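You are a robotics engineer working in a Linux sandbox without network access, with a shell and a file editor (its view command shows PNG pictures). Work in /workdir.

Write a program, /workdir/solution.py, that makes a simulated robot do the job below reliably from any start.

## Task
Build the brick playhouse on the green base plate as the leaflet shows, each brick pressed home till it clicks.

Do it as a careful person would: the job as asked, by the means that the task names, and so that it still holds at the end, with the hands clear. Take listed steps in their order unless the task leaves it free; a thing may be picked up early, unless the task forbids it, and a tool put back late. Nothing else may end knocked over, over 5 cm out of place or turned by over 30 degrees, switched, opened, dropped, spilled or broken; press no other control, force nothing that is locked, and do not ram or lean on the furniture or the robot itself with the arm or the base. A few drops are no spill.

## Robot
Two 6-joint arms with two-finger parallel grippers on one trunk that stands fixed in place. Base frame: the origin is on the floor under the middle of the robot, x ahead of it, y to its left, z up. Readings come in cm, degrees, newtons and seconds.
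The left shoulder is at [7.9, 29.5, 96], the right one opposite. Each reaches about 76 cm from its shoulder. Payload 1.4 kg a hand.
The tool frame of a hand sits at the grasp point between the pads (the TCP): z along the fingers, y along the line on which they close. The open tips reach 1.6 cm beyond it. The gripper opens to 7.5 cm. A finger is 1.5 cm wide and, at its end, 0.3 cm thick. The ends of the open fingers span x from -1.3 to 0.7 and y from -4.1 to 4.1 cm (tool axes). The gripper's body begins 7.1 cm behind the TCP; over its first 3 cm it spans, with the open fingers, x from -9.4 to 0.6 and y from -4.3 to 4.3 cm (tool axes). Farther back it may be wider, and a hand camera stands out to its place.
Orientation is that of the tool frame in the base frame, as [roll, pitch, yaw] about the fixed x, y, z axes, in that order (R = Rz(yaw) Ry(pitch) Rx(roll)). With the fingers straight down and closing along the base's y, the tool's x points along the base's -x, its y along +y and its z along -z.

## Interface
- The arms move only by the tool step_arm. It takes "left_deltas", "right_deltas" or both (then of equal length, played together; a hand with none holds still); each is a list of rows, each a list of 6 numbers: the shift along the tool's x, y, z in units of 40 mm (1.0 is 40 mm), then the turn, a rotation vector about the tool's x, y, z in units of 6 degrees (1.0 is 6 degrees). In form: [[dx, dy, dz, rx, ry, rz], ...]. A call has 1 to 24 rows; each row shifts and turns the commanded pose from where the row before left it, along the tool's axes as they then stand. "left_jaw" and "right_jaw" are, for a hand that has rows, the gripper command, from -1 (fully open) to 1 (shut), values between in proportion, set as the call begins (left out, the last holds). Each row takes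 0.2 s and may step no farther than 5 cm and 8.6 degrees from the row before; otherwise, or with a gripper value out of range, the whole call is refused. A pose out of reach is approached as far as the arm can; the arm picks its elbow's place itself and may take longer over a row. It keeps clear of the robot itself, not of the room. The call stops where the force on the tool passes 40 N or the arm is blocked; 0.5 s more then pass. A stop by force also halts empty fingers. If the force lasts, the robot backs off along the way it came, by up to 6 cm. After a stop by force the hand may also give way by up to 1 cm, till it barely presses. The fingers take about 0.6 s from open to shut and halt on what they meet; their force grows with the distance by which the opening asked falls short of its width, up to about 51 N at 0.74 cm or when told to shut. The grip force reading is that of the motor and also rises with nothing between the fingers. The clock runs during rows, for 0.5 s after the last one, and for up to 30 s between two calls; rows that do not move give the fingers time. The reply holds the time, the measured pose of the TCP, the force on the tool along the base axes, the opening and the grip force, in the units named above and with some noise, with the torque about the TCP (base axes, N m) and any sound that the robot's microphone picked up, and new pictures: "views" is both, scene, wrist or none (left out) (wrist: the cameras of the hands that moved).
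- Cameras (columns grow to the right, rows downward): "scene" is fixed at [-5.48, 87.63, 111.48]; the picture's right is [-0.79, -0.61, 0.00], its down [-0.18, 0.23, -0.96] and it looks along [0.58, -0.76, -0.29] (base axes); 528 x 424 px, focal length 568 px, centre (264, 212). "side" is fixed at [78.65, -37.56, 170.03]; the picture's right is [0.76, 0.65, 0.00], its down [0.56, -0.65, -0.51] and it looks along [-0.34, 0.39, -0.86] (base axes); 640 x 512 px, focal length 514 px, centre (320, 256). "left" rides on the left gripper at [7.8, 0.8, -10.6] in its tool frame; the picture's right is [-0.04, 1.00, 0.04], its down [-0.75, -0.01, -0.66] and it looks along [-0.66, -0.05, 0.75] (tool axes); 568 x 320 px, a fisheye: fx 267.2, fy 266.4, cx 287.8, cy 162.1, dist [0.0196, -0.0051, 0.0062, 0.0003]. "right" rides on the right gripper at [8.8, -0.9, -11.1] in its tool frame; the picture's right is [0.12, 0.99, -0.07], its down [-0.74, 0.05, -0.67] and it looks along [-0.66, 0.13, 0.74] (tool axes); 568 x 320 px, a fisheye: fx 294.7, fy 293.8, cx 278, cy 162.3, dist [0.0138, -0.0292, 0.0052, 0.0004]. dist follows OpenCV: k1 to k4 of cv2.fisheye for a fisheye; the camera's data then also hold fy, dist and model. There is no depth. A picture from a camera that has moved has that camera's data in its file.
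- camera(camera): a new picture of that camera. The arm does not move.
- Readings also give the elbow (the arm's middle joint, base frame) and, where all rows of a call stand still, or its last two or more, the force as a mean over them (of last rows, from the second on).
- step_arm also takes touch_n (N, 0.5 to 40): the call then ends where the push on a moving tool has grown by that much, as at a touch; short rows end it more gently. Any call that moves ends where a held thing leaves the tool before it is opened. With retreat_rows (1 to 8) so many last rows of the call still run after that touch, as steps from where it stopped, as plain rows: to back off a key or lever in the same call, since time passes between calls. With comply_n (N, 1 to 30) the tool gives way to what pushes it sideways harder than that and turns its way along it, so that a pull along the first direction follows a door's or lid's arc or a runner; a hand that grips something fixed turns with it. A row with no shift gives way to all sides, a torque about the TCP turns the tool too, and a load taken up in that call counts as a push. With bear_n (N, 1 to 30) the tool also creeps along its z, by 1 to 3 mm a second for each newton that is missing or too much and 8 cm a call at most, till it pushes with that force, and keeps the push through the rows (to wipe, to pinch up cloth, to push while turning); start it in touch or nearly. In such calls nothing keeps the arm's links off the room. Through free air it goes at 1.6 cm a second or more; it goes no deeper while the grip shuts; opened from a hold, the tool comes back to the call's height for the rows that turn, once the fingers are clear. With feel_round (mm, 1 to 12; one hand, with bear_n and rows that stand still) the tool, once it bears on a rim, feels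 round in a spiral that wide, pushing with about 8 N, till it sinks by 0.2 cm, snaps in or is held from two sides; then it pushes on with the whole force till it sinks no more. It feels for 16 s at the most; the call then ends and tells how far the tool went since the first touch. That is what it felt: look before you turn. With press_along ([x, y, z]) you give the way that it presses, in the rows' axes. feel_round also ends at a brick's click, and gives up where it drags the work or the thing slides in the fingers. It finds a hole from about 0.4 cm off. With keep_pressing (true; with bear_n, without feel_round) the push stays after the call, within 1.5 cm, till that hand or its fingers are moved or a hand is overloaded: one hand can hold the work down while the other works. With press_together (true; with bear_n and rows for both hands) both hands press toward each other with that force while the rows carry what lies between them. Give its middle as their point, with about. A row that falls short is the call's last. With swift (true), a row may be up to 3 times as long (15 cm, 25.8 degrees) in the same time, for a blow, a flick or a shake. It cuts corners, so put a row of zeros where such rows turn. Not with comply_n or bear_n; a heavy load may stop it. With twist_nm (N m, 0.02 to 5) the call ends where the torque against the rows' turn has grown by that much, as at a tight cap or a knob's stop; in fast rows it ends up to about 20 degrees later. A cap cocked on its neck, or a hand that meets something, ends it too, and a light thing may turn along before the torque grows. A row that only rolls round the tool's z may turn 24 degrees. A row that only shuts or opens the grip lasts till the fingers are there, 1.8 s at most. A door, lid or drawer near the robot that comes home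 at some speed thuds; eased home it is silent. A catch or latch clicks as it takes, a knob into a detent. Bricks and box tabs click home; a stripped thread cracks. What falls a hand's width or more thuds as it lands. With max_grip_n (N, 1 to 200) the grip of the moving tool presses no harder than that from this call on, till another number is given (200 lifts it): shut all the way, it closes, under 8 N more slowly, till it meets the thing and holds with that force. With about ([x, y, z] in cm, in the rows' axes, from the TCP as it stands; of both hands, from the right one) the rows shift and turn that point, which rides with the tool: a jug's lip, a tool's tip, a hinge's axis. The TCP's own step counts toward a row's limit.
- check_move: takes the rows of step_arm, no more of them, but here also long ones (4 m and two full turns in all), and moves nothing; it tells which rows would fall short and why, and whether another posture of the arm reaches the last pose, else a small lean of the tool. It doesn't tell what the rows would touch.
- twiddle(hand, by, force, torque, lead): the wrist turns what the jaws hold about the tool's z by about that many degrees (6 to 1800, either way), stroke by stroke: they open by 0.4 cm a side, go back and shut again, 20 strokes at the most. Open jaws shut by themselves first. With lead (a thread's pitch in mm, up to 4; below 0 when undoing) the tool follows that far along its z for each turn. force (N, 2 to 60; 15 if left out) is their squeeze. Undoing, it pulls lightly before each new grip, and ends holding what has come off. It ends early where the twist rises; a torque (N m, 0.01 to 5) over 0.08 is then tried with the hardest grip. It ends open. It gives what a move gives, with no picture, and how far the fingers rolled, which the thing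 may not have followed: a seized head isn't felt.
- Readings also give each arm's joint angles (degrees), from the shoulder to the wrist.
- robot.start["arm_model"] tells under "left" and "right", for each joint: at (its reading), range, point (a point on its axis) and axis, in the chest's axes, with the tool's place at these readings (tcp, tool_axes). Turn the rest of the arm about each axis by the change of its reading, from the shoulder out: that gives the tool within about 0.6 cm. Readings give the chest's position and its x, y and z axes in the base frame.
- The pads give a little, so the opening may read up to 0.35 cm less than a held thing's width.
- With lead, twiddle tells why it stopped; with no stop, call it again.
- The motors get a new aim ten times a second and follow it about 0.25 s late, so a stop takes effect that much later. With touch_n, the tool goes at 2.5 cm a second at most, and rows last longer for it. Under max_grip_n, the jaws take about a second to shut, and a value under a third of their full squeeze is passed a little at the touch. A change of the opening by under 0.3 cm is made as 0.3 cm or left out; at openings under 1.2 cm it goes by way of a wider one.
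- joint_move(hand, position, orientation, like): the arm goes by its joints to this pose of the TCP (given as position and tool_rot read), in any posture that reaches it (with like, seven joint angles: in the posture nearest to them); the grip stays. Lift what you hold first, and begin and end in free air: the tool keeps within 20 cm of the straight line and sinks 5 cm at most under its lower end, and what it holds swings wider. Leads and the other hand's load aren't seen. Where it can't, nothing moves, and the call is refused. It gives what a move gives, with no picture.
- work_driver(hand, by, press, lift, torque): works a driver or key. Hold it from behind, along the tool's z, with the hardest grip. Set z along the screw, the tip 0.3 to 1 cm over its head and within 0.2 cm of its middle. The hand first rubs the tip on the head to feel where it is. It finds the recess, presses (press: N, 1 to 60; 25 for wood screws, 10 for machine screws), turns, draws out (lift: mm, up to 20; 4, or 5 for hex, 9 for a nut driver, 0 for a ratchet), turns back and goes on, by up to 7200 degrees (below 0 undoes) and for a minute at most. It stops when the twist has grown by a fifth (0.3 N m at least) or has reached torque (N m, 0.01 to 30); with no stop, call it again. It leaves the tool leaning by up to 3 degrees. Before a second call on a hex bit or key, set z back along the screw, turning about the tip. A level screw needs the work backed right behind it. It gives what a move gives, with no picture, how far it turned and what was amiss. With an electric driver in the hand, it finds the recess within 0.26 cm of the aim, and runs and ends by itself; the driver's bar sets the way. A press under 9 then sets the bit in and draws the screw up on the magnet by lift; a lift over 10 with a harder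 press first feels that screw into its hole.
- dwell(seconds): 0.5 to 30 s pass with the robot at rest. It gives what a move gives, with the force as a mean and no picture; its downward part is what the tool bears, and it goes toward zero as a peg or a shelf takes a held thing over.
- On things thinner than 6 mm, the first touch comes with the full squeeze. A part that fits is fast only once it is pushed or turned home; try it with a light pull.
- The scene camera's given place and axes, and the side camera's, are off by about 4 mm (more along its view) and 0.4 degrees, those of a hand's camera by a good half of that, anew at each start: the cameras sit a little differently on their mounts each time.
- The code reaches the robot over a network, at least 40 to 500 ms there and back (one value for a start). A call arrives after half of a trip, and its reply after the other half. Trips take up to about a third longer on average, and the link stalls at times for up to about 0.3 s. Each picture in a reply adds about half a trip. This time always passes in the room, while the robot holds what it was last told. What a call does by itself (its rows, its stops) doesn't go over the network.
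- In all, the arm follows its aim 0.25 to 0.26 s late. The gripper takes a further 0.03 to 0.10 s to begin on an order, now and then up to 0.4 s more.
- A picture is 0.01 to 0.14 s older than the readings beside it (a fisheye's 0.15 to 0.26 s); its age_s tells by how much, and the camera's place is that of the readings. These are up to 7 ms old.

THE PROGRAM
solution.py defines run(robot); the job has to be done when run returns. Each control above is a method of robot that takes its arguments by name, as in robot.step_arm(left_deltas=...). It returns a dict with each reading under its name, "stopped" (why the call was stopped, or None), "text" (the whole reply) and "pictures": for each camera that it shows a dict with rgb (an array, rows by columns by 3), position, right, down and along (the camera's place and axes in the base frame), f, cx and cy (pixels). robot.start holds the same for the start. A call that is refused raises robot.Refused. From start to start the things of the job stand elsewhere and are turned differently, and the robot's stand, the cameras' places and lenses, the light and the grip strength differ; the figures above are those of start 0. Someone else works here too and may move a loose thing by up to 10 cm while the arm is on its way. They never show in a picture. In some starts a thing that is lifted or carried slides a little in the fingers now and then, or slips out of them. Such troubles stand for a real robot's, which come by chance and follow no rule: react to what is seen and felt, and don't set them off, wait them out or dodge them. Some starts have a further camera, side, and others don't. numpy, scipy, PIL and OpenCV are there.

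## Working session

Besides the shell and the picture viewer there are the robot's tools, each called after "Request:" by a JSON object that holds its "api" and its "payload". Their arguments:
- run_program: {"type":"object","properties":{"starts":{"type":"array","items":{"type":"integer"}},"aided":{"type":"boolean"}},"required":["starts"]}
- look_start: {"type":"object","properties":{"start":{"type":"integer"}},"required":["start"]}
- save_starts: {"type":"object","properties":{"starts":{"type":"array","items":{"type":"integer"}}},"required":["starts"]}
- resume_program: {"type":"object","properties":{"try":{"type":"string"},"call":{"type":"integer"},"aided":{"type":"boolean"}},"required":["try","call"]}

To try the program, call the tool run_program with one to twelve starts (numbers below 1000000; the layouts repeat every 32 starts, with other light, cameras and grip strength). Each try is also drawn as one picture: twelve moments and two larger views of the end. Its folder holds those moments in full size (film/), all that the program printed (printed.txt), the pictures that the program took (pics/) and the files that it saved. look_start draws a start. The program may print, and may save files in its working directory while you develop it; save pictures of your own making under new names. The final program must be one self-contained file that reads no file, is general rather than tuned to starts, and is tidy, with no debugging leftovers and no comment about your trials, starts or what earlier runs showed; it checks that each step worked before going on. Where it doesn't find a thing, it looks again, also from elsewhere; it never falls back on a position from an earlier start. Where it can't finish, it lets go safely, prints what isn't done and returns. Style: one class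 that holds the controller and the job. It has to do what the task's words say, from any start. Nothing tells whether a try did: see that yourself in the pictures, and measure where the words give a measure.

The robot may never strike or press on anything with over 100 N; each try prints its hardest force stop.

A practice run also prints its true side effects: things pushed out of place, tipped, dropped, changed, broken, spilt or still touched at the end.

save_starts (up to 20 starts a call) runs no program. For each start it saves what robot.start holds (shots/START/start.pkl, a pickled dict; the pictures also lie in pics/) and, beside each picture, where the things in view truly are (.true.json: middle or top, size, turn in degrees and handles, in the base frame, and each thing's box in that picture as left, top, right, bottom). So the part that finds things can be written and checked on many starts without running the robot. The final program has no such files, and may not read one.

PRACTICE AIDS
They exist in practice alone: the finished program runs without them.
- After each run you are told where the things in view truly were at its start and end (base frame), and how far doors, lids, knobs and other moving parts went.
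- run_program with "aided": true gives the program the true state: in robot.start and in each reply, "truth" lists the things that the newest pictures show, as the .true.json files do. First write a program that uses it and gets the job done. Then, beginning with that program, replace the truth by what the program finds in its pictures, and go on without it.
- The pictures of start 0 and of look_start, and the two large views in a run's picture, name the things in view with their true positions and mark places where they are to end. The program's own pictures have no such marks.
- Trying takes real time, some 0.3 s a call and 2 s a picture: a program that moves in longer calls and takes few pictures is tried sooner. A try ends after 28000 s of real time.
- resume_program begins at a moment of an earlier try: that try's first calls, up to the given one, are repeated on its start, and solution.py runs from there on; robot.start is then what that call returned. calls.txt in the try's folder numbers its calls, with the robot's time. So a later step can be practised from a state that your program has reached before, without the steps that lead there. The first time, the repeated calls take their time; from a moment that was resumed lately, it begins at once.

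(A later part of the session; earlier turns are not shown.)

Request:
{"api": "run_program", "payload": {"starts": [5], "aided": true}}

```text
start 5: the program ran to its end; ended at 801 s after 460 calls; force stops 0; side effects: playhouse is still touched; picture: runs/013_start5/film.png
truly, at the start (base frame, cm): green base plate middle [42.1, 5.0, 74.7], turned -90.0 degrees; yellow two-by-three brick middle [45.8, 40.3, 75.4], turned -121.0 degrees; yellow two-by-three brick middle [30.4, -4.9, 75.4], turned 169.0 degrees; yellow one-by-two brick middle [40.2, 42.9, 75.4], turned -54.0 degrees; grey two-by-two building tile middle [50.1, -22.4, 74.5], turned -177.0 degrees; blue one-by-two brick middle [30.0, 38.8, 75.4], turned 171.0 degrees; blue one-by-two brick middle [32.2, 8.4, 75.4], turned 154.0 degrees; yellow one-by-six brick middle [30.1, -36.1, 75.4], turned 7.0 degrees; red round brick middle [26.6, -25.5, 75.4], turned 116.0 degrees; yellow one-by-six brick middle [31.0, -13.8, 75.4], turned 82.0 degrees; white one-by-two window frame middle [30.9, 31.3, 76.3], turned 91.0 degrees; white one-by-two window frame middle [45.4, -10.0, 76.3], turned 35.0 degrees; white three-by-six building plate middle [35.0, 22.5, 74.7], turned 82.0 degrees; yellow two-by-three brick middle [38.6, -47.4, 74.5], turned 88.0 degrees; orange two-by-three sloped brick middle [26.8, -11.5, 75.4], turned 171.0 degrees; orange two-by-three sloped brick middle [44.5, -36.1, 75.4], turned -54.0 degrees
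truly, at the end (base frame, cm): green base plate middle [29.5, 11.0, 76.4], turned -113.0 degrees; yellow two-by-three brick middle [25.1, 7.6, 76.5], turned 156.0 degrees; yellow two-by-three brick middle [30.4, -4.9, 75.4], turned 169.0 degrees; yellow one-by-two brick middle [25.0, 11.2, 76.2], turned 67.0 degrees; grey two-by-two building tile middle [31.5, 8.3, 77.8], turned 156.0 degrees; blue one-by-two brick middle [47.7, 2.1, 78.0], turned 105.0 degrees; blue one-by-two brick middle [32.2, 8.4, 75.4], turned 154.0 degrees; yellow one-by-six brick middle [30.1, -36.1, 75.4], turned 7.0 degrees; red round brick middle [26.6, -25.5, 75.4], turned 116.0 degrees; yellow one-by-six brick middle [31.1, -13.8, 75.4], turned 82.0 degrees; white one-by-two window frame middle [30.9, 31.3, 76.3], turned 91.0 degrees; white one-by-two window frame middle [45.4, -10.0, 76.3], turned 35.0 degrees; white three-by-six building plate middle [35.0, 22.5, 74.7], turned 82.0 degrees; yellow two-by-three brick middle [27.6, 13.5, 76.9], turned 156.0 degrees; orange two-by-three sloped brick middle [26.8, -11.5, 75.4], turned 171.0 degrees; orange two-by-three sloped brick middle [44.5, -36.1, 75.4], turned -54.0 degrees
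built 4
```

```bash
cd /workdir; head -c 9000 runs/013_start5/log.txt; echo; tail -5 runs/013_start5/log.txt
```

```text
[58|23] survey {} [0.73 0.8  0.8  0.81] mat [16.49 42.35]
site [ 9.09 13.41]
[58|23] === seat 0 yellow 1x2 brick t 157.9 cpu 8
[58|23] pick yellow 1x2 brick [39.79 42.82 74.79] lean 0 sc 0.81
[68|24]   grip left sc 0.87 slant 0 miss [0.17 0.04 0.24] {'left': 0.14}
[71|25]   held sc 0.69 [ 0.15 -0.16 -0.41  1.01 -4.75  2.4 ] gap 1.45
[74|26]   held sc 0.80 [-0.1  -0.05  0.34  0.05  2.72  1.01] gap 1.45
[74|26]   seat off [-0.04 -0.04  0.64]
[80|27]   held sc 0.82 [-0.01 -0.01  0.05  0.04  0.64  0.34] gap 1.45
[80|27]   seat off [-0.02 -0.02  1.02]
[84|27]   press from [0.01 0.02 0.59] slant 1
[86|27]      push -8.0 [-0.09 -0.2   0.23] [-0.4, 1.1, 7.0] 
[87|27]      push -18.0 [-0.2  -0.21  0.11] [0.6, -0.1, 17.1] 
[88|27]      push -26.0 [-0.29 -0.21  0.02] [0.8, -0.6, 24.3] 
[89|27]      push -33.0 [-0.53 -0.01 -0.31] [-1.9, 1.6, 29.8] 
[90|27]   PRESS False 0 []
[92|28]   held sc 0.79 [ 0.02 -0.02 -0.06  0.03 -0.62  0.85] gap 1.45
[92|28]   seat off [-0.36  0.12  1.13]
[97|29]   held sc 0.79 [ 0.   -0.   -0.01  0.53  0.02 -0.37] gap 1.45
[97|29]   seat off [-0.03  0.01  0.7 ]
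[97|29]   press from [-0.03  0.01  0.7 ] slant 2
[99|29]      push -2.5 [-0.1  -0.05  0.35] [2.0, -2.2, 2.3] 
[100|29]      push -8.0 [-0.19 -0.11  0.26] [-1.9, 1.1, 6.7] 
[101|29]      push -18.0 [-0.22 -0.06  0.14] [-0.1, -0.5, 16.2] 
[102|29]      push -26.0 [-0.31 -0.1   0.04] [0.4, -1.0, 24.7] 
[103|29]      push -33.0 [-0.62  0.12 -0.33] [-0.4, 1.1, 29.3] 
[104|29]   PRESS False 2.0 []
[106|30]   held sc 0.80 [-0.    0.01  0.01 -0.29 -0.08 -0.22] gap 1.45
[106|30]   seat off [-0.35  0.12  1.08]
[114|31]   held sc 0.79 [-0.01  0.04  0.01 -0.33  0.   -1.2 ] gap 1.45
[114|31]   seat off [-0.1   0.    0.68]
[118|31]   press from [0.03 0.02 0.87] slant 2
[120|31]      push -2.5 [-0.08 -0.02  0.29] [-4.8, 5.1, 3.1] 
[121|31]      push -8.0 [-0.16 -0.17  0.23] [1.5, -1.7, 9.2] 
[122|31]      push -18.0 [-0.31 -0.28  0.11] [2.2, -2.9, 18.8] 
[123|31]      push -26.0 [-0.3  -0.17  0.04] [-0.6, 0.9, 24.5] 
[124|31]      push -33.0 [-0.61  0.06 -0.43] [-0.3, 0.0, 31.3] 
[125|31]   PRESS False 2.5 []
[127|32]   held sc 0.81 [ 0.02 -0.03 -0.02  0.04  0.11  0.93] gap 1.45
[127|32]   seat off [-0.07 -0.03  0.24]
[131|33]   held sc 0.82 [-0.01  0.03 -0.01 -0.21 -0.29 -1.3 ] gap 1.45
[131|33]   seat off [-0.03 -0.04  0.25]
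[133|33]   press from [-0.04 -0.01  0.8 ] slant 7
[135|33]      push -2.5 [-0.21  0.11 -0.77] [-0.1, 0.7, -0.2] 
[136|33]      push -8.0 [-0.06 -0.12 -0.91] [-2.2, 2.6, 3.8] 
[137|33]      push -18.0 [ 0.05 -0.33 -1.08] [0.3, -1.4, 16.1] 
[138|33]      push -26.0 [ 0.02 -0.3  -1.2 ] [-0.4, 1.3, 22.6] 
[139|33]      push -33.0 [ 0.04 -0.27 -1.26] [-0.1, -0.9, 29.0] 
[140|33]   PRESS False 3.0 []
step 2: the yellow 1x2 brick does not click; trying again
[143|34]   held sc 0.81 [-0.01 -0.    0.01  0.   -0.34  0.16] gap 1.45
[143|34]   seat off [-2.09  0.92  2.56]
[147|35]   held sc 0.83 [-0.04  0.    0.08  0.09  0.28 -0.31] gap 1.45
[147|35]   seat off [-0.   -0.16  0.76]
[155|36]   held sc 0.84 [ 0.02  0.01 -0.02 -0.14  0.19 -0.06] gap 1.45
[155|36]   seat off [0.03 0.02 1.05]
[156|36]   press from [0.04 0.   0.86] slant 2
[158|36]      push -8.0 [-0.04 -0.09  0.24] [1.6, -2.4, 9.4] 
[159|36]      push -18.0 [-0.17 -0.16  0.11] [0.4, -1.1, 17.9] 
[160|36]      push -26.0 [-0.29 -0.27 -0.  ] [-0.9, 1.8, 25.9] 
[161|36]      push -33.0 [-0.68 -0.08 -0.58] [-1.2, 2.4, 31.0] 
[162|36]   PRESS False 0 []
[164|37]   held sc 0.84 [ 0.01  0.02  0.   -0.13  0.2  -0.76] gap 1.45
[164|37]   seat off [-0.04  0.02  1.21]
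[167|38]   held sc 0.82 [-0.02 -0.02 -0.02 -0.11 -0.57  0.99] gap 1.45
[167|38]   seat off [-0.04 -0.    0.83]
[169|38]   press from [-0.03  0.02  0.75] slant 2
[171|38]      push -2.5 [0.02 0.04 0.23] [-3.8, 4.0, 2.5] 
[172|38]      push -8.0 [-0.01  0.01  0.13] [-1.0, 0.5, 6.2] 
[173|38]      push -18.0 [-0.12 -0.09 -0.26] [0.3, -0.3, 16.3] 
[174|38]      push -26.0 [-0.21 -0.12 -0.36] [0.0, 1.4, 23.6] 
[175|38]      push -33.0 [-0.45  0.01 -0.72] [-2.3, 1.9, 29.5] 
[176|38]   PRESS True 2.0 ['click']
[178|38] === seat 1 yellow 2x3 brick t 354.0 cpu 11
[178|38] pick yellow 2x3 brick [45.45 39.85 74.58] lean 0 sc 0.93
[183|39]   grip left sc 0.89 slant 0 miss [ 0.18 -0.01  0.07] {'left': 0.14}
[186|40]   held sc 0.84 [-0.03  0.15  0.07 -0.15  0.1  -0.36] gap 4.67
[188|41]   held sc 0.79 [ 0.    0.01 -0.01 -0.38 -0.21 -0.22] gap 4.67
[188|41]   seat off [-1.41  1.11  2.76]
[194|42]   held sc 0.72 [ 0.01 -0.01 -0.01  0.13  0.06  0.05] gap 4.67
[194|42]   seat off [-0.06 -0.03  0.64]
[198|42]   press from [0.01 0.02 0.64] slant 0
[200|42]      push -8.0 [-0.1  -0.1   0.13] [1.7, -1.2, 8.4] 
[201|42]      push -18.0 [-0.23 -0.13 -0.28] [0.8, -2.0, 16.5] 
[202|42]      push -26.0 [-0.25 -0.14 -0.38] [-1.0, 0.9, 24.0] 
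[203|42]      push -33.0 [-0.5   0.04 -0.65] [-1.7, 0.9, 30.5] click, pop
[204|42]   PRESS True 0 ['click', 'pop', 'click']
[206|42] === seat 2 yellow 2x3 brick t 398.9 cpu 12
[206|42] pick yellow 2x3 brick [ 38.27 -47.36  74.06] lean 0 sc 0.80
step 2: the pictures of the yellow 2x3 brick do not agree; trying again
[217|47] pick yellow 2x3 brick [ 38.58 -47.51  73.93] lean 0 sc 0.76
[224|48]   grip right sc 0.76 slant 10 miss [ 0.13 -0.03  0.42] {'left': 0.14, 'right': 0.34}
[227|49]   held sc 0.68 [-0.13  0.05 -0.17  1.1  -0.59  0.26] gap 4.67
[229|50]   held sc 0.73 [ 0.1   0.03 -0.08 -0.47  1.88 -0.76] gap 4.67
[229|50]   seat off [ 0.2  -0.13  3.97]
[236|51]   held sc 0.65 [ 0.03 -0.   -0.04  0.06 -0.21 -0.11] gap 4.67
[236|51]   seat off [-0.04 -0.08  0.99]
[243|51]   press from [0.09 0.02 0.74] slant 12
[245|51]      push -8.0 [-0.08  0.    0.26] [0.1, 0.1, 9.0] 
[246|51]      push -18.0 [-0.19 -0.05  0.14] [1.2, 1.2, 18.0] 
[247|51]      push -26.0 [-0.31 -0.27 -0.16] [-2.3, -0.5, 25.1] 
[248|51]      push -33.0 [-0.53 -0.46 -0.72] [0.0, 0.9, 29.8] 
[249|51]   PRESS False 0 []
[251|52]   held sc 0.63 [-0.   -0.01  0.    0.13  0.14 -0.03] gap 4.67
[251|52]   seat off [-0.08 -0.11  1.27]
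[255|53]   held sc 0.66 [ 0.01  0.01 -0.   -0.36  0.05 -0.2 ] gap 4.67
[255|53]   seat off [-0.05  0.02  1.09]
[256|53]   press from [0.01 0.03 0.81] slant 12
[258|53]      push -2.5 [0.03 0.   0.35] [2.3, 1.7, 4.2] 
[259|53]      push -8.0 [-0.02 -0.07  0.21] [3.2, 3.0, 7.3] 
[260|53]      push -18.0 [-0.11 -0.15 -0.27] [-1.2, -1.2, 16.0] click
[261|53]   PRESS True 2.0 ['click']
[263|53] === seat 3 grey tile t 490.4 cpu 16
[263|53] pick grey tile [ 49.98 -22.36  74.11] lean 0 sc 0.73
[270|54]   grip right sc 0.82 slant 0 miss [-0.21  0.   -0.14] {'left': 0.14, 'right': 0.34}
[273|55]   held sc 0.69 [ 0.01  0.28 -0.1   0.5   1.77  0.13] gap 3.07
[273|55]   put down [33.17  1.86 73.35] lean 0
[278|55] pick grey tile [32.82  1.39 74.71] lean 0 sc 0.80
[289|57]   grip left sc 0.73 slant 11 miss [ 0.03 -0.12 -0.11] {'left': 0.14, 'right': 0.34}
[292|58]   held sc 0.69 [ 0.09  0.1  -0.   -0.33  0.18 -0.01] gap 3.04
[294|59]   held sc 0.79 [-0.04  0.01  0.05 -0.24 -0.43 -0.1 ] gap 3.04
[294|59]   seat off [ 0.1  -0.74  1.66]
[299|60]   held sc 0.72 [-0.01  0.    0.01 -0.05  0.03 -0.28] gap 3.04
[299|60]   seat off [0.05 0.04 0.89]
[305|60]   press from [0.02 0.02 0.7 ] slant 11
[307|60]      push -8.0 [-0.01 -0.01  0.27] [1.9, -0.8, 9.5] 
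[308|60]      push -18.0 [-0.09  0.1   0.1 ] [0.5, -0.9, 17.8] 
[309|60]      push -26.0 [-0.37  0.15 -0.12] [0.0, 0.9, 26.1] 
[310|60]      push -33.0 [-0.61  0.27 -0.66] [1.4, 0.1, 31.8] 
[311|60]   PRESS False 0 []
[313|61]   held sc 0.71 [-0.05 -0.03  0.05  0.13  0.46  0.35] gap 3.04
[313|61]   seat off [-0.09  0.1   1.01]
[316|62]   held sc 0.70 [-0.19 -0.   -0.05  0.23 10.79  0.32] gap 3.04
[316|62]   seat off [0.3  0.07 1.1 ]
[319|63]   held sc 0.72 [ 0.02  0.   -0.03 -0.06  0.07  0.1 ] gap 3.04
[319|63]   seat off [-0.08  0.03  0.76]
[324|63]   press from [ 0.   -0.02  0.78] slant 22
[326|63]      push -2.5 [ 0.12 -0.01  0.46] [-1.1, 1.1, 3.5] 
[327|63]      push -8.0 [-0.01 -0.06  0.39] [-1.1, 0.5, 8.7] 
[328|63]      push -18.0 [-0.18 -0.01  0.24] [-1.0, 0.6, 18.3] 
[329|63]      push -26.0 [-0.53  0.2  -0.02] [0.9, -0.2, 26.6] 
[330|63]      push -33.0 [-0.86  0.27 -0.59] [0.2, 1.0, 30.5] 
[331|63]   PRESS False 2.0 []
[333|64]   held sc 0.73 [-0.06 -0.    0.04  0.18  1.71 -0.28] gap 3.04
[333|64]   seat off [-0.21  0.23  0.83]
[339|65]   held sc 0.71 [  0.2   -0.01   0.06   0.08 -11.11  -0.08] gap 3.04
[339|65]   seat off [-0.25 -0.16  0.88]
[345|66]   held sc 0.69 [ 0.02  0.01 -0.05  0.03 -0.43  0.06] gap 3.04
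[345|66]   seat off [-0.08 -0.1   0.74]
[353|67]   held sc 0.72 [ 0.02  0.   -0.01  0.12  0.53 -0.24] gap 3.04
[353|67]   seat off [0.07 0.04 0.74]
[356|67]   press from [ 0.01 -0.01  0.66] slant 13
[358|67]      push -2.5 [ 0.14 -0.2   0.31] [2.4, -2.9, 2.1] 
[359|67]      push -8.0 [ 0.03 -0.21  0.22] [-5.6, 4.2, 7.8] 
[360|67]      push -18.0 [-0.05 -0.16  0.09] [-1.3, -2.4, 16.7] 
[361|67]      push -26.0 [-0.37 -0.04 -0.15] [2.7, -2.6, 23.9] 
[362|67]      push -33.0 [-0.6   0.06 -0.71] [1.0, -0
                                                              ~~~~~~~~~~~^^^^^^^
  File "/workdir/dev/sol.py", line 1512, in add
    raise LookupError(f'the {place.kind.name} could not be pressed home')
LookupError: the blue 1x2 brick could not be pressed home
[460|92] END built 4 t 801.2 cpu 33
```

```bash
cd /workdir && wc -l dev/src/*.py && ls runs dev
```

```text
  187 dev/src/a_geom.py
  146 dev/src/b_parts.py
  201 dev/src/c_vision.py
  110 dev/src/d_find.py
  168 dev/src/e_bricks.py
   62 dev/src/f_plan.py
  108 dev/src/g_grips.py
  121 dev/src/k_moves.py
  144 dev/src/l_look.py
   75 dev/src/m_plan.py
  116 dev/src/n_hands.py
   90 dev/src/o_build.py
   20 dev/src/p_site.py
 1548 total
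dev:
__pycache__
cal.pkl
cal1.py
dbg.py
ed.py
fing.py
kin.py
lab.py
lab2.py
lab3.py
mk.sh
sheet.py
sol.py
src
tsurvey.py
vis0.py
wrap.py

runs:
003_start0
004_start3
005_start35
006_start12
006_start14
006_start5
007_start5
008_start5
009_start5
010_start5
011_start5
012_start19
012_start26
012_start6
013_start5
```

```bash
cd /workdir && cat dev/src/a_geom.py dev/src/b_parts.py
```

```text
"""Builds the brick playhouse of the leaflet on the green base plate.

Lengths are in cm, angles in degrees, forces in newtons; poses are 4 x 4 matrices.
"""
import functools
import itertools
import re
from types import SimpleNamespace as Record

import cv2
import numpy as np
from scipy import ndimage
from scipy.optimize import least_squares
from scipy.spatial import ConvexHull
from scipy.spatial.transform import Rotation

X, Y, Z = np.eye(3)


# ---------------------------------------------------------------- poses

def shift(x, y=None, z=None):
    """The pose(s) that only shift, by a vector or by three numbers."""
    offset = np.asarray(x if y is None else (x, y, z), float)
    pose = np.tile(np.eye(4), offset.shape[:-1] + (1, 1))
    pose[..., :3, 3] = offset
    return pose


def turn(axis, degrees=1.0):
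    """The pose(s) that only turn, by the rotation vector axis * degrees."""
    vector = np.radians(np.asarray(axis, float) * np.asarray(degrees, float)[..., None])
    pose = shift(np.zeros_like(vector))
    matrix = Rotation.from_rotvec(vector.reshape(-1, 3)).as_matrix()
    pose[..., :3, :3] = matrix.reshape(vector.shape + (3,))
    return pose


def up(height):
    return shift(np.multiply.outer(height, Z))


def inv(pose):
    result = shift(-np.einsum('...ij,...i->...j', pose[..., :3, :3], pose[..., :3, 3]))
    result[..., :3, :3] = np.swapaxes(pose[..., :3, :3], -1, -2)
    return result


def nudge(step):
    """The pose of six numbers: a shift and a rotation vector."""
    step = np.asarray(step, float)
    return shift(step[..., :3]) @ turn(step[..., 3:])


def step_of(pose):
    """The inverse of nudge."""
    vector = Rotation.from_matrix(pose[..., :3, :3]).as_rotvec(degrees=True)
    return np.concatenate([pose[..., :3, 3], vector], axis=-1)


def apply(pose, points):
    return points @ np.swapaxes(pose[..., :3, :3], -1, -2) + pose[..., None, :3, 3]


def norm(vectors):
    return np.sqrt(np.einsum('...i,...i', vectors, vectors))


def unit(vectors):
    return vectors / np.maximum(norm(vectors), 1e-9)[..., None]


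def heading(vector):
    return np.degrees(np.arctan2(vector[..., 1], vector[..., 0]))


def lean(pose):
    """The angle between a pose's z and the vertical."""
    return np.degrees(np.arccos(np.clip(pose[..., 2, 2], -1, 1)))


def grid(*axes):
    return np.array(list(itertools.product(*axes)), float).reshape(-1, len(axes))


# ---------------------------------------------------------------- the arms

SIDE = {'left': 1, 'right': -1}
OTHER = {'left': 'right', 'right': 'left'}
SHOULDER = {hand: np.array([6.0, 30.0 * side, 96.0]) for hand, side in SIDE.items()}
SHOULDER_OUT, UPPER_ARM, FOREARM, WRIST_DROP = 2.0, 26.4, (24.5, 0.0, 6.0), 7.4
WRIST_TO_TOOL = np.array([4.4, 0.0, 16.63])
JOINT_LOW = np.array([-140, -60, 30, -84, 8, -114])
JOINT_HIGH = np.array([140, 110, 168, 84, 172, 114])
JOINT_SPRING = np.array([80.0, 80.0, 80.0, 10.0, 10.0, 10.0])      # N m per radian
FINGERS_DOWN = turn(Y, 180)
TIP, FULL_GAP = 1.6, 7.5


def tool_pose(hand, joints):
    """Forward kinematics."""
    side, q = SIDE[hand], np.moveaxis(np.asarray(joints, float), -1, 0)
    return (shift(SHOULDER[hand]) @ turn(Z, -side * q[0]) @ shift(SHOULDER_OUT, 0, 0)
            @ turn(Y, q[1]) @ up(UPPER_ARM) @ turn(Y, q[2] - 90) @ shift(FOREARM)
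            @ turn(Y, q[3] - 90) @ up(-WRIST_DROP) @ turn(X, side * (q[4] - 90))
            @ turn(Z, side * q[5]) @ FINGERS_DOWN @ shift(WRIST_TO_TOOL))


def joints_for(hand, pose):
    """Inverse kinematics with the elbow up; a pose beyond reach gives a stretched arm."""
    side = SIDE[hand]
    wrist = pose[..., :3, 3] - pose[..., :3, :3] @ WRIST_TO_TOOL - SHOULDER[hand]
    swing = heading(wrist)
    m = turn(Z, -swing) @ pose @ FINGERS_DOWN
    pitch = np.arctan2(m[..., 0, 2], m[..., 2, 2])
    out = norm(wrist[..., :2]) - SHOULDER_OUT + WRIST_DROP * np.sin(pitch)
    rise = wrist[..., 2] + WRIST_DROP * np.cos(pitch)
    fore = norm(FOREARM)
    bend = np.arccos(np.clip((out ** 2 + rise ** 2 - UPPER_ARM ** 2 - fore ** 2)
                             / (2 * UPPER_ARM * fore), -1, 1))
    shoulder = np.arctan2(out, rise) - np.arctan2(fore * np.sin(bend), UPPER_ARM + fore * np.cos(bend))
    elbow = bend + np.arctan2(FOREARM[2], FOREARM[0])
    return np.degrees(np.stack([
        -side * np.radians(swing), shoulder, elbow, pitch - shoulder - elbow + np.pi,
        np.pi / 2 - side * np.arcsin(np.clip(m[..., 1, 2], -1, 1)),
        side * np.arctan2(m[..., 1, 0], m[..., 1, 1])], axis=-1))


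def slack(hand, pose):
    """How far the nearest joint is from its end at a pose; below zero it is out of reach."""
    joints = joints_for(hand, pose)
    return np.minimum(joints - JOINT_LOW, JOINT_HIGH - joints).min(axis=-1)


def pushing_aim(hand, pose, point, force):
    """The aim at which the joints' springs, held at pose, push with force at a point of the tool."""
    joints = joints_for(hand, pose)
    places = apply(tool_pose(hand, joints + 0.01 * np.eye(7, 6)), point[None])[:, 0]
    levers = (places[:6] - places[6]) / np.radians(0.01) / 100
    return tool_pose(hand, joints + np.degrees(levers @ force / JOINT_SPRING))


# What an arm's readings leave out, and how large each may be: turns about the wrist, the pitch axis and
# the vertical; a shift; a roll of the tool; the shift and turn of the camera on its bracket.
ERROR_SPREAD = np.array([3, 3, 3, 0.4, 0.4, 0.4, 3, 0.12, 0.12, 0.18, 0.25, 0.25, 0.25])


def true_pose(hand, reading, errors):
    """Where the tool really is when it reads as it does."""
    q = np.moveaxis(joints_for(hand, reading), -1, 0)
    swing = turn(Z, -SIDE[hand] * q[0])
    wrist = swing @ turn(Y, q[1] + q[2] + q[3] - 180)
    twist = wrist[..., :3, 0] * errors[0] + swing[..., :3, 1:3] @ errors[1:3]
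    pose = turn(twist) @ reading @ turn(Z, errors[6])
    pose[..., :3, 3] = reading[..., :3, 3] + swing[..., :3, :3] @ errors[3:6]
    return pose


def reading_for(hand, pose, errors, rounds=3):
    """The inverse of true_pose."""
    reading = pose
    for _ in range(rounds):
        reading = reading @ np.linalg.solve(true_pose(hand, reading, errors), pose)
    return reading


def arm_errors(sightings, guess):
    """The errors of both arms with which the plate, as sighted, lies level and keeps still."""
    hands = np.array([sighting.hand for sighting in sightings])
    readings, mounts, plates = (np.array([getattr(sighting, name) for sighting in sightings])
                                for name in ('reading', 'mount', 'plate'))
    noise = np.maximum(norm(plates[:, :3, 3]) / 22, 1)[:, None]

    def misfit(numbers):
        poses = np.empty_like(plates)
        for hand, errors in zip(SIDE, numbers.reshape(2, -1)):
            own = hands == hand
            if own.any():
                poses[own] = true_pose(hand, readings[own], errors) @ mounts[own] @ nudge(errors[7:]) @ plates[own]
        moves = step_of(inv(poses) @ np.roll(poses, -1, axis=0))[:, [0, 1, 5]] / (0.1, 0.1, 0.3)
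        level = np.c_[poses[:, :2, 2] / 0.003, (poses[:, 2, 3] - poses[:, 2, 3].mean()) / 0.08] / noise
        moves = (moves / np.maximum(noise, np.roll(noise, -1)))[:-1]
        softened = [rows / np.sqrt(1 + norm(rows)[:, None] / 2) for rows in (moves, level)]
        return np.r_[np.vstack(softened).ravel(), numbers / np.tile(ERROR_SPREAD, 2)]

    best = least_squares(misfit, np.concatenate([guess[hand] for hand in SIDE]), max_nfev=25)
    return dict(zip(SIDE, best.x.reshape(2, -1)))


# ---------------------------------------------------------------- shapes

def solid(points):
    """The convex body round some points."""
    hull = ConvexHull(points)
    corners = hull.points[hull.vertices]
    middle = (corners.min(axis=0) + corners.max(axis=0)) / 2
    return Record(corners=corners, planes=np.unique(hull.equations.round(5), axis=0),
                  middle=middle, radius=norm(corners - middle).max())


def outside(body, points):
    """How far points are from a convex body, at the least; below zero they are in it."""
    flat = points.reshape(-1, 3).T
    return (body.planes[:, :3] @ flat + body.planes[:, 3:]).max(axis=0).reshape(points.shape[:-1])


def behind(body, points, eye, margin):
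    """Which points a convex body, grown by a margin, hides from the eye."""
    normals, offsets = body.planes[:, :3], body.planes[:, 3:] - margin
    start, end = normals @ points.T + offsets, normals @ eye[:, None] + offsets
    crossing = start / (start - end + 1e-12)
    enters = np.where(start > end, crossing, 0).max(axis=0)
    leaves = np.where(start > end, 1, crossing).min(axis=0)
    return enters < leaves


def edge_samples(corners, spacing):
    """Rows of (point, direction, normal, normal) along the edges of a convex body."""
    hull, rows = ConvexHull(corners), []
    for face, neighbours in enumerate(hull.neighbors):
        for corner, other in enumerate(neighbours):
            first, second = hull.equations[[face, other], :3]
            if face < other and first @ second < 0.9999:
                a, b = corners[np.delete(hull.simplices[face], corner)]
                count = max(2, round(norm(b - a) / spacing))
                rows += [(a + (b - a) * n / count, unit(b - a), first, second) for n in range(1, count)]
    return np.array(rows)


def ring(radius, height, count):
    angles = np.arange(count) * 2 * np.pi / count
    return np.stack([radius * np.cos(angles), radius * np.sin(angles), np.full(count, height)], axis=1)


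# Cuts across a finger, in the tool frame: z, least x, greatest x, thickness.
FINGER_CUTS = np.array([(1.6, -0.55, 0.6, 0.2), (-0.6, -2.65, 0.6, 0.55), (-2.6, -4.55, 0.6, 1.4),
                        (-3.4, -5.3, 0.6, 1.95), (-5.3, -10.3, 0.6, 3.2), (-7.1, -10.3, 0.6, 3.2)])
PALM = grid((-9.6, 0.8), (-5.2, 5.2), (-7.0, -10.5))
WRIST = np.vstack([grid((-8.4, -0.4), (-4, 4), (-14, -19, -24, -28)),
                   grid((6.0, 11.0), (-3, 3), (-9.5, -14))])


def finger_shapes(gap):
    """The corners of the convex pieces that make up both fingers."""
    cuts = [grid((low, high), (gap / 2, gap / 2 + thick), [z]) for z, low, high, thick in FINGER_CUTS]
    return [np.vstack(pair) * (1, side, 1) for pair in zip(cuts, cuts[1:]) for side in (1, -1)]


@functools.lru_cache
def hand_points(gap, coarse=1):
    """Points all over the hand, closest together at the fingertips."""
    points = []
    for z in (1.6, 1.2, 0.7, 0.1, -0.6, -1.5, -2.6, -3.8, -5.3)[::coarse]:
        low, high, thick = (np.interp(-z, -FINGER_CUTS[:, 0], FINGER_CUTS[:, n]) for n in (1, 2, 3))
        across = np.linspace(low, high, 2 + int((high - low) / (0.85 - 0.15 * z) / coarse))
        points.append(grid(across, (gap / 2, gap / 2 + thick, -gap / 2, -gap / 2 - thick), [z]))
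    return np.vstack(points + [grid(np.linspace(-9.6, 0.8, 5), (-5.2, -2, 2, 5.2), [-7.0]), PALM, WRIST])


# ---------------------------------------------------------------- the bricks and the leaflet's house

PITCH, BRICK, FLAT = 1.6, 1.92, 0.64
STUD_HEIGHT, STUD_RADIUS = 0.42, 0.46
MAT_THICKNESS, LEAFLET_LEAN = 0.9, 30


def make_kind(name, colour, columns, rows, height, shape='box'):
    """A sort of part. Its origin is the middle of its underside; a slope falls towards -x."""
    size = np.array([columns * PITCH, rows * PITCH, height])
    half_x, half_y = size[:2] / 2 - 0.01
    corners = grid((-half_x, half_x), (-half_y, half_y), (0, height))
    studs = grid((np.arange(columns) - (columns - 1) / 2) * PITCH,
                 (np.arange(rows) - (rows - 1) / 2) * PITCH, [height + STUD_HEIGHT])
    symmetry = 4 if columns == rows else 2
    downs = [-Z, Z] + ([] if height == FLAT else [Y] if symmetry == 4 else [Y, X])
    if shape == 'tile':
        studs = studs[:0]
    elif shape == 'round':
        corners = np.vstack([ring(half_x, 0, 32), ring(half_x, height, 32)])
    elif shape == 'slope':
        profile = (-half_x, 0), (half_x, 0), (half_x, height), (0, height), (-half_x, FLAT)
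        corners = np.array([(x, y, z) for x, z in profile for y in (-half_y, half_y)])
        studs, symmetry, downs = studs[studs[:, 0] > 0], 1, [-Z, Y, -Y, X, unit(Z - X)]
    stud_shapes = studs[:, None] + np.vstack([ring(STUD_RADIUS, z, 8) for z in (0, -STUD_HEIGHT)])
    body = solid(corners)
    stud_tops = (studs[:, None] + grid((-0.4, 0.4), (-0.4, 0.4), [0])).reshape(-1, 3)
    return Record(name=name, colour=colour, shape=shape, size=size, symmetry=symmetry, downs=downs,
                  studs=studs, stud_shapes=stud_shapes, body=body, hull=solid(np.vstack([corners, stud_tops])),
                  edges=edge_samples(corners, 0.2 + 0.03 * body.radius))


def resting(kind, down):
    """The pose of a part that lies on z = 0, its middle over the origin, on the side that faces down."""
    axis = np.cross(down, -Z)
    pose = turn(unit(axis) if axis.any() else X, np.degrees(np.arccos(-down[2]))) @ shift(-kind.body.middle)
    return up(-apply(pose, kind.hull.corners)[:, 2].min()) @ pose


def middle_of(part):
    return apply(part.pose, part.kind.body.middle[None])[0]


PLATE = make_kind('green base plate', 'green', 10, 8, FLAT)
YELLOW_2X3 = make_kind('yellow 2x3 brick', 'yellow', 2, 3, BRICK)
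YELLOW_1X2 = make_kind('yellow 1x2 brick', 'yellow', 2, 1, BRICK)
YELLOW_1X6 = make_kind('yellow 1x6 brick', 'yellow', 6, 1, BRICK)
BLUE_1X2 = make_kind('blue 1x2 brick', 'blue', 2, 1, BRICK)
TILE = make_kind('grey tile', 'grey', 2, 2, FLAT, 'tile')
ROUND = make_kind('red round brick', 'red', 2, 2, BRICK, 'round')
WINDOW = make_kind('white window', 'grey', 2, 1, 2 * BRICK, 'window')
CEILING = make_kind('white 3x6 plate', 'grey', 6, 3, FLAT)
SLOPE = make_kind('orange slope', 'orange', 2, 3, BRICK, 'slope')
CHIMNEY = make_kind('dark grey 2x2 brick', 'grey', 2, 2, BRICK)
KINDS = [YELLOW_2X3, YELLOW_1X2, YELLOW_1X6, BLUE_1X2, TILE, ROUND, WINDOW, CEILING, SLOPE, CHIMNEY]


def seat(step, kind, column, row, level, yaw=0):
    """A part's place on the plate, by its first column and row and its height in flat plates."""
    corner = np.array([column, row]) * PITCH - PLATE.size[:2] / 2
    return Record(step=step, kind=kind,
                  pose=shift(*(corner + kind.size[:2] / 2), FLAT * (1 + level)) @ turn(Z, yaw))


HOUSE = [
    seat(2, YELLOW_1X2, 3, 6, 0), seat(2, YELLOW_2X3, 1, 4, 0), seat(2, YELLOW_2X3, 5, 4, 0),
    seat(3, TILE, 3, 1, 0), seat(3, BLUE_1X2, 1, 1, 0), seat(3, BLUE_1X2, 5, 1, 0),
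    seat(4, ROUND, 8, 1, 0), seat(4, YELLOW_1X6, 1, 6, 3),
    seat(5, YELLOW_1X6, 1, 6, 6), seat(5, WINDOW, 1, 4, 3), seat(5, WINDOW, 5, 4, 3),
    seat(6, CEILING, 1, 4, 9),
    seat(7, YELLOW_2X3, 3, 4, 10), seat(7, SLOPE, 1, 4, 10), seat(7, SLOPE, 5, 4, 10, 180),
    seat(8, SLOPE, 2, 4, 13), seat(8, SLOPE, 4, 4, 13, 180),
    seat(9, CHIMNEY, 3, 5, 16),
]
```

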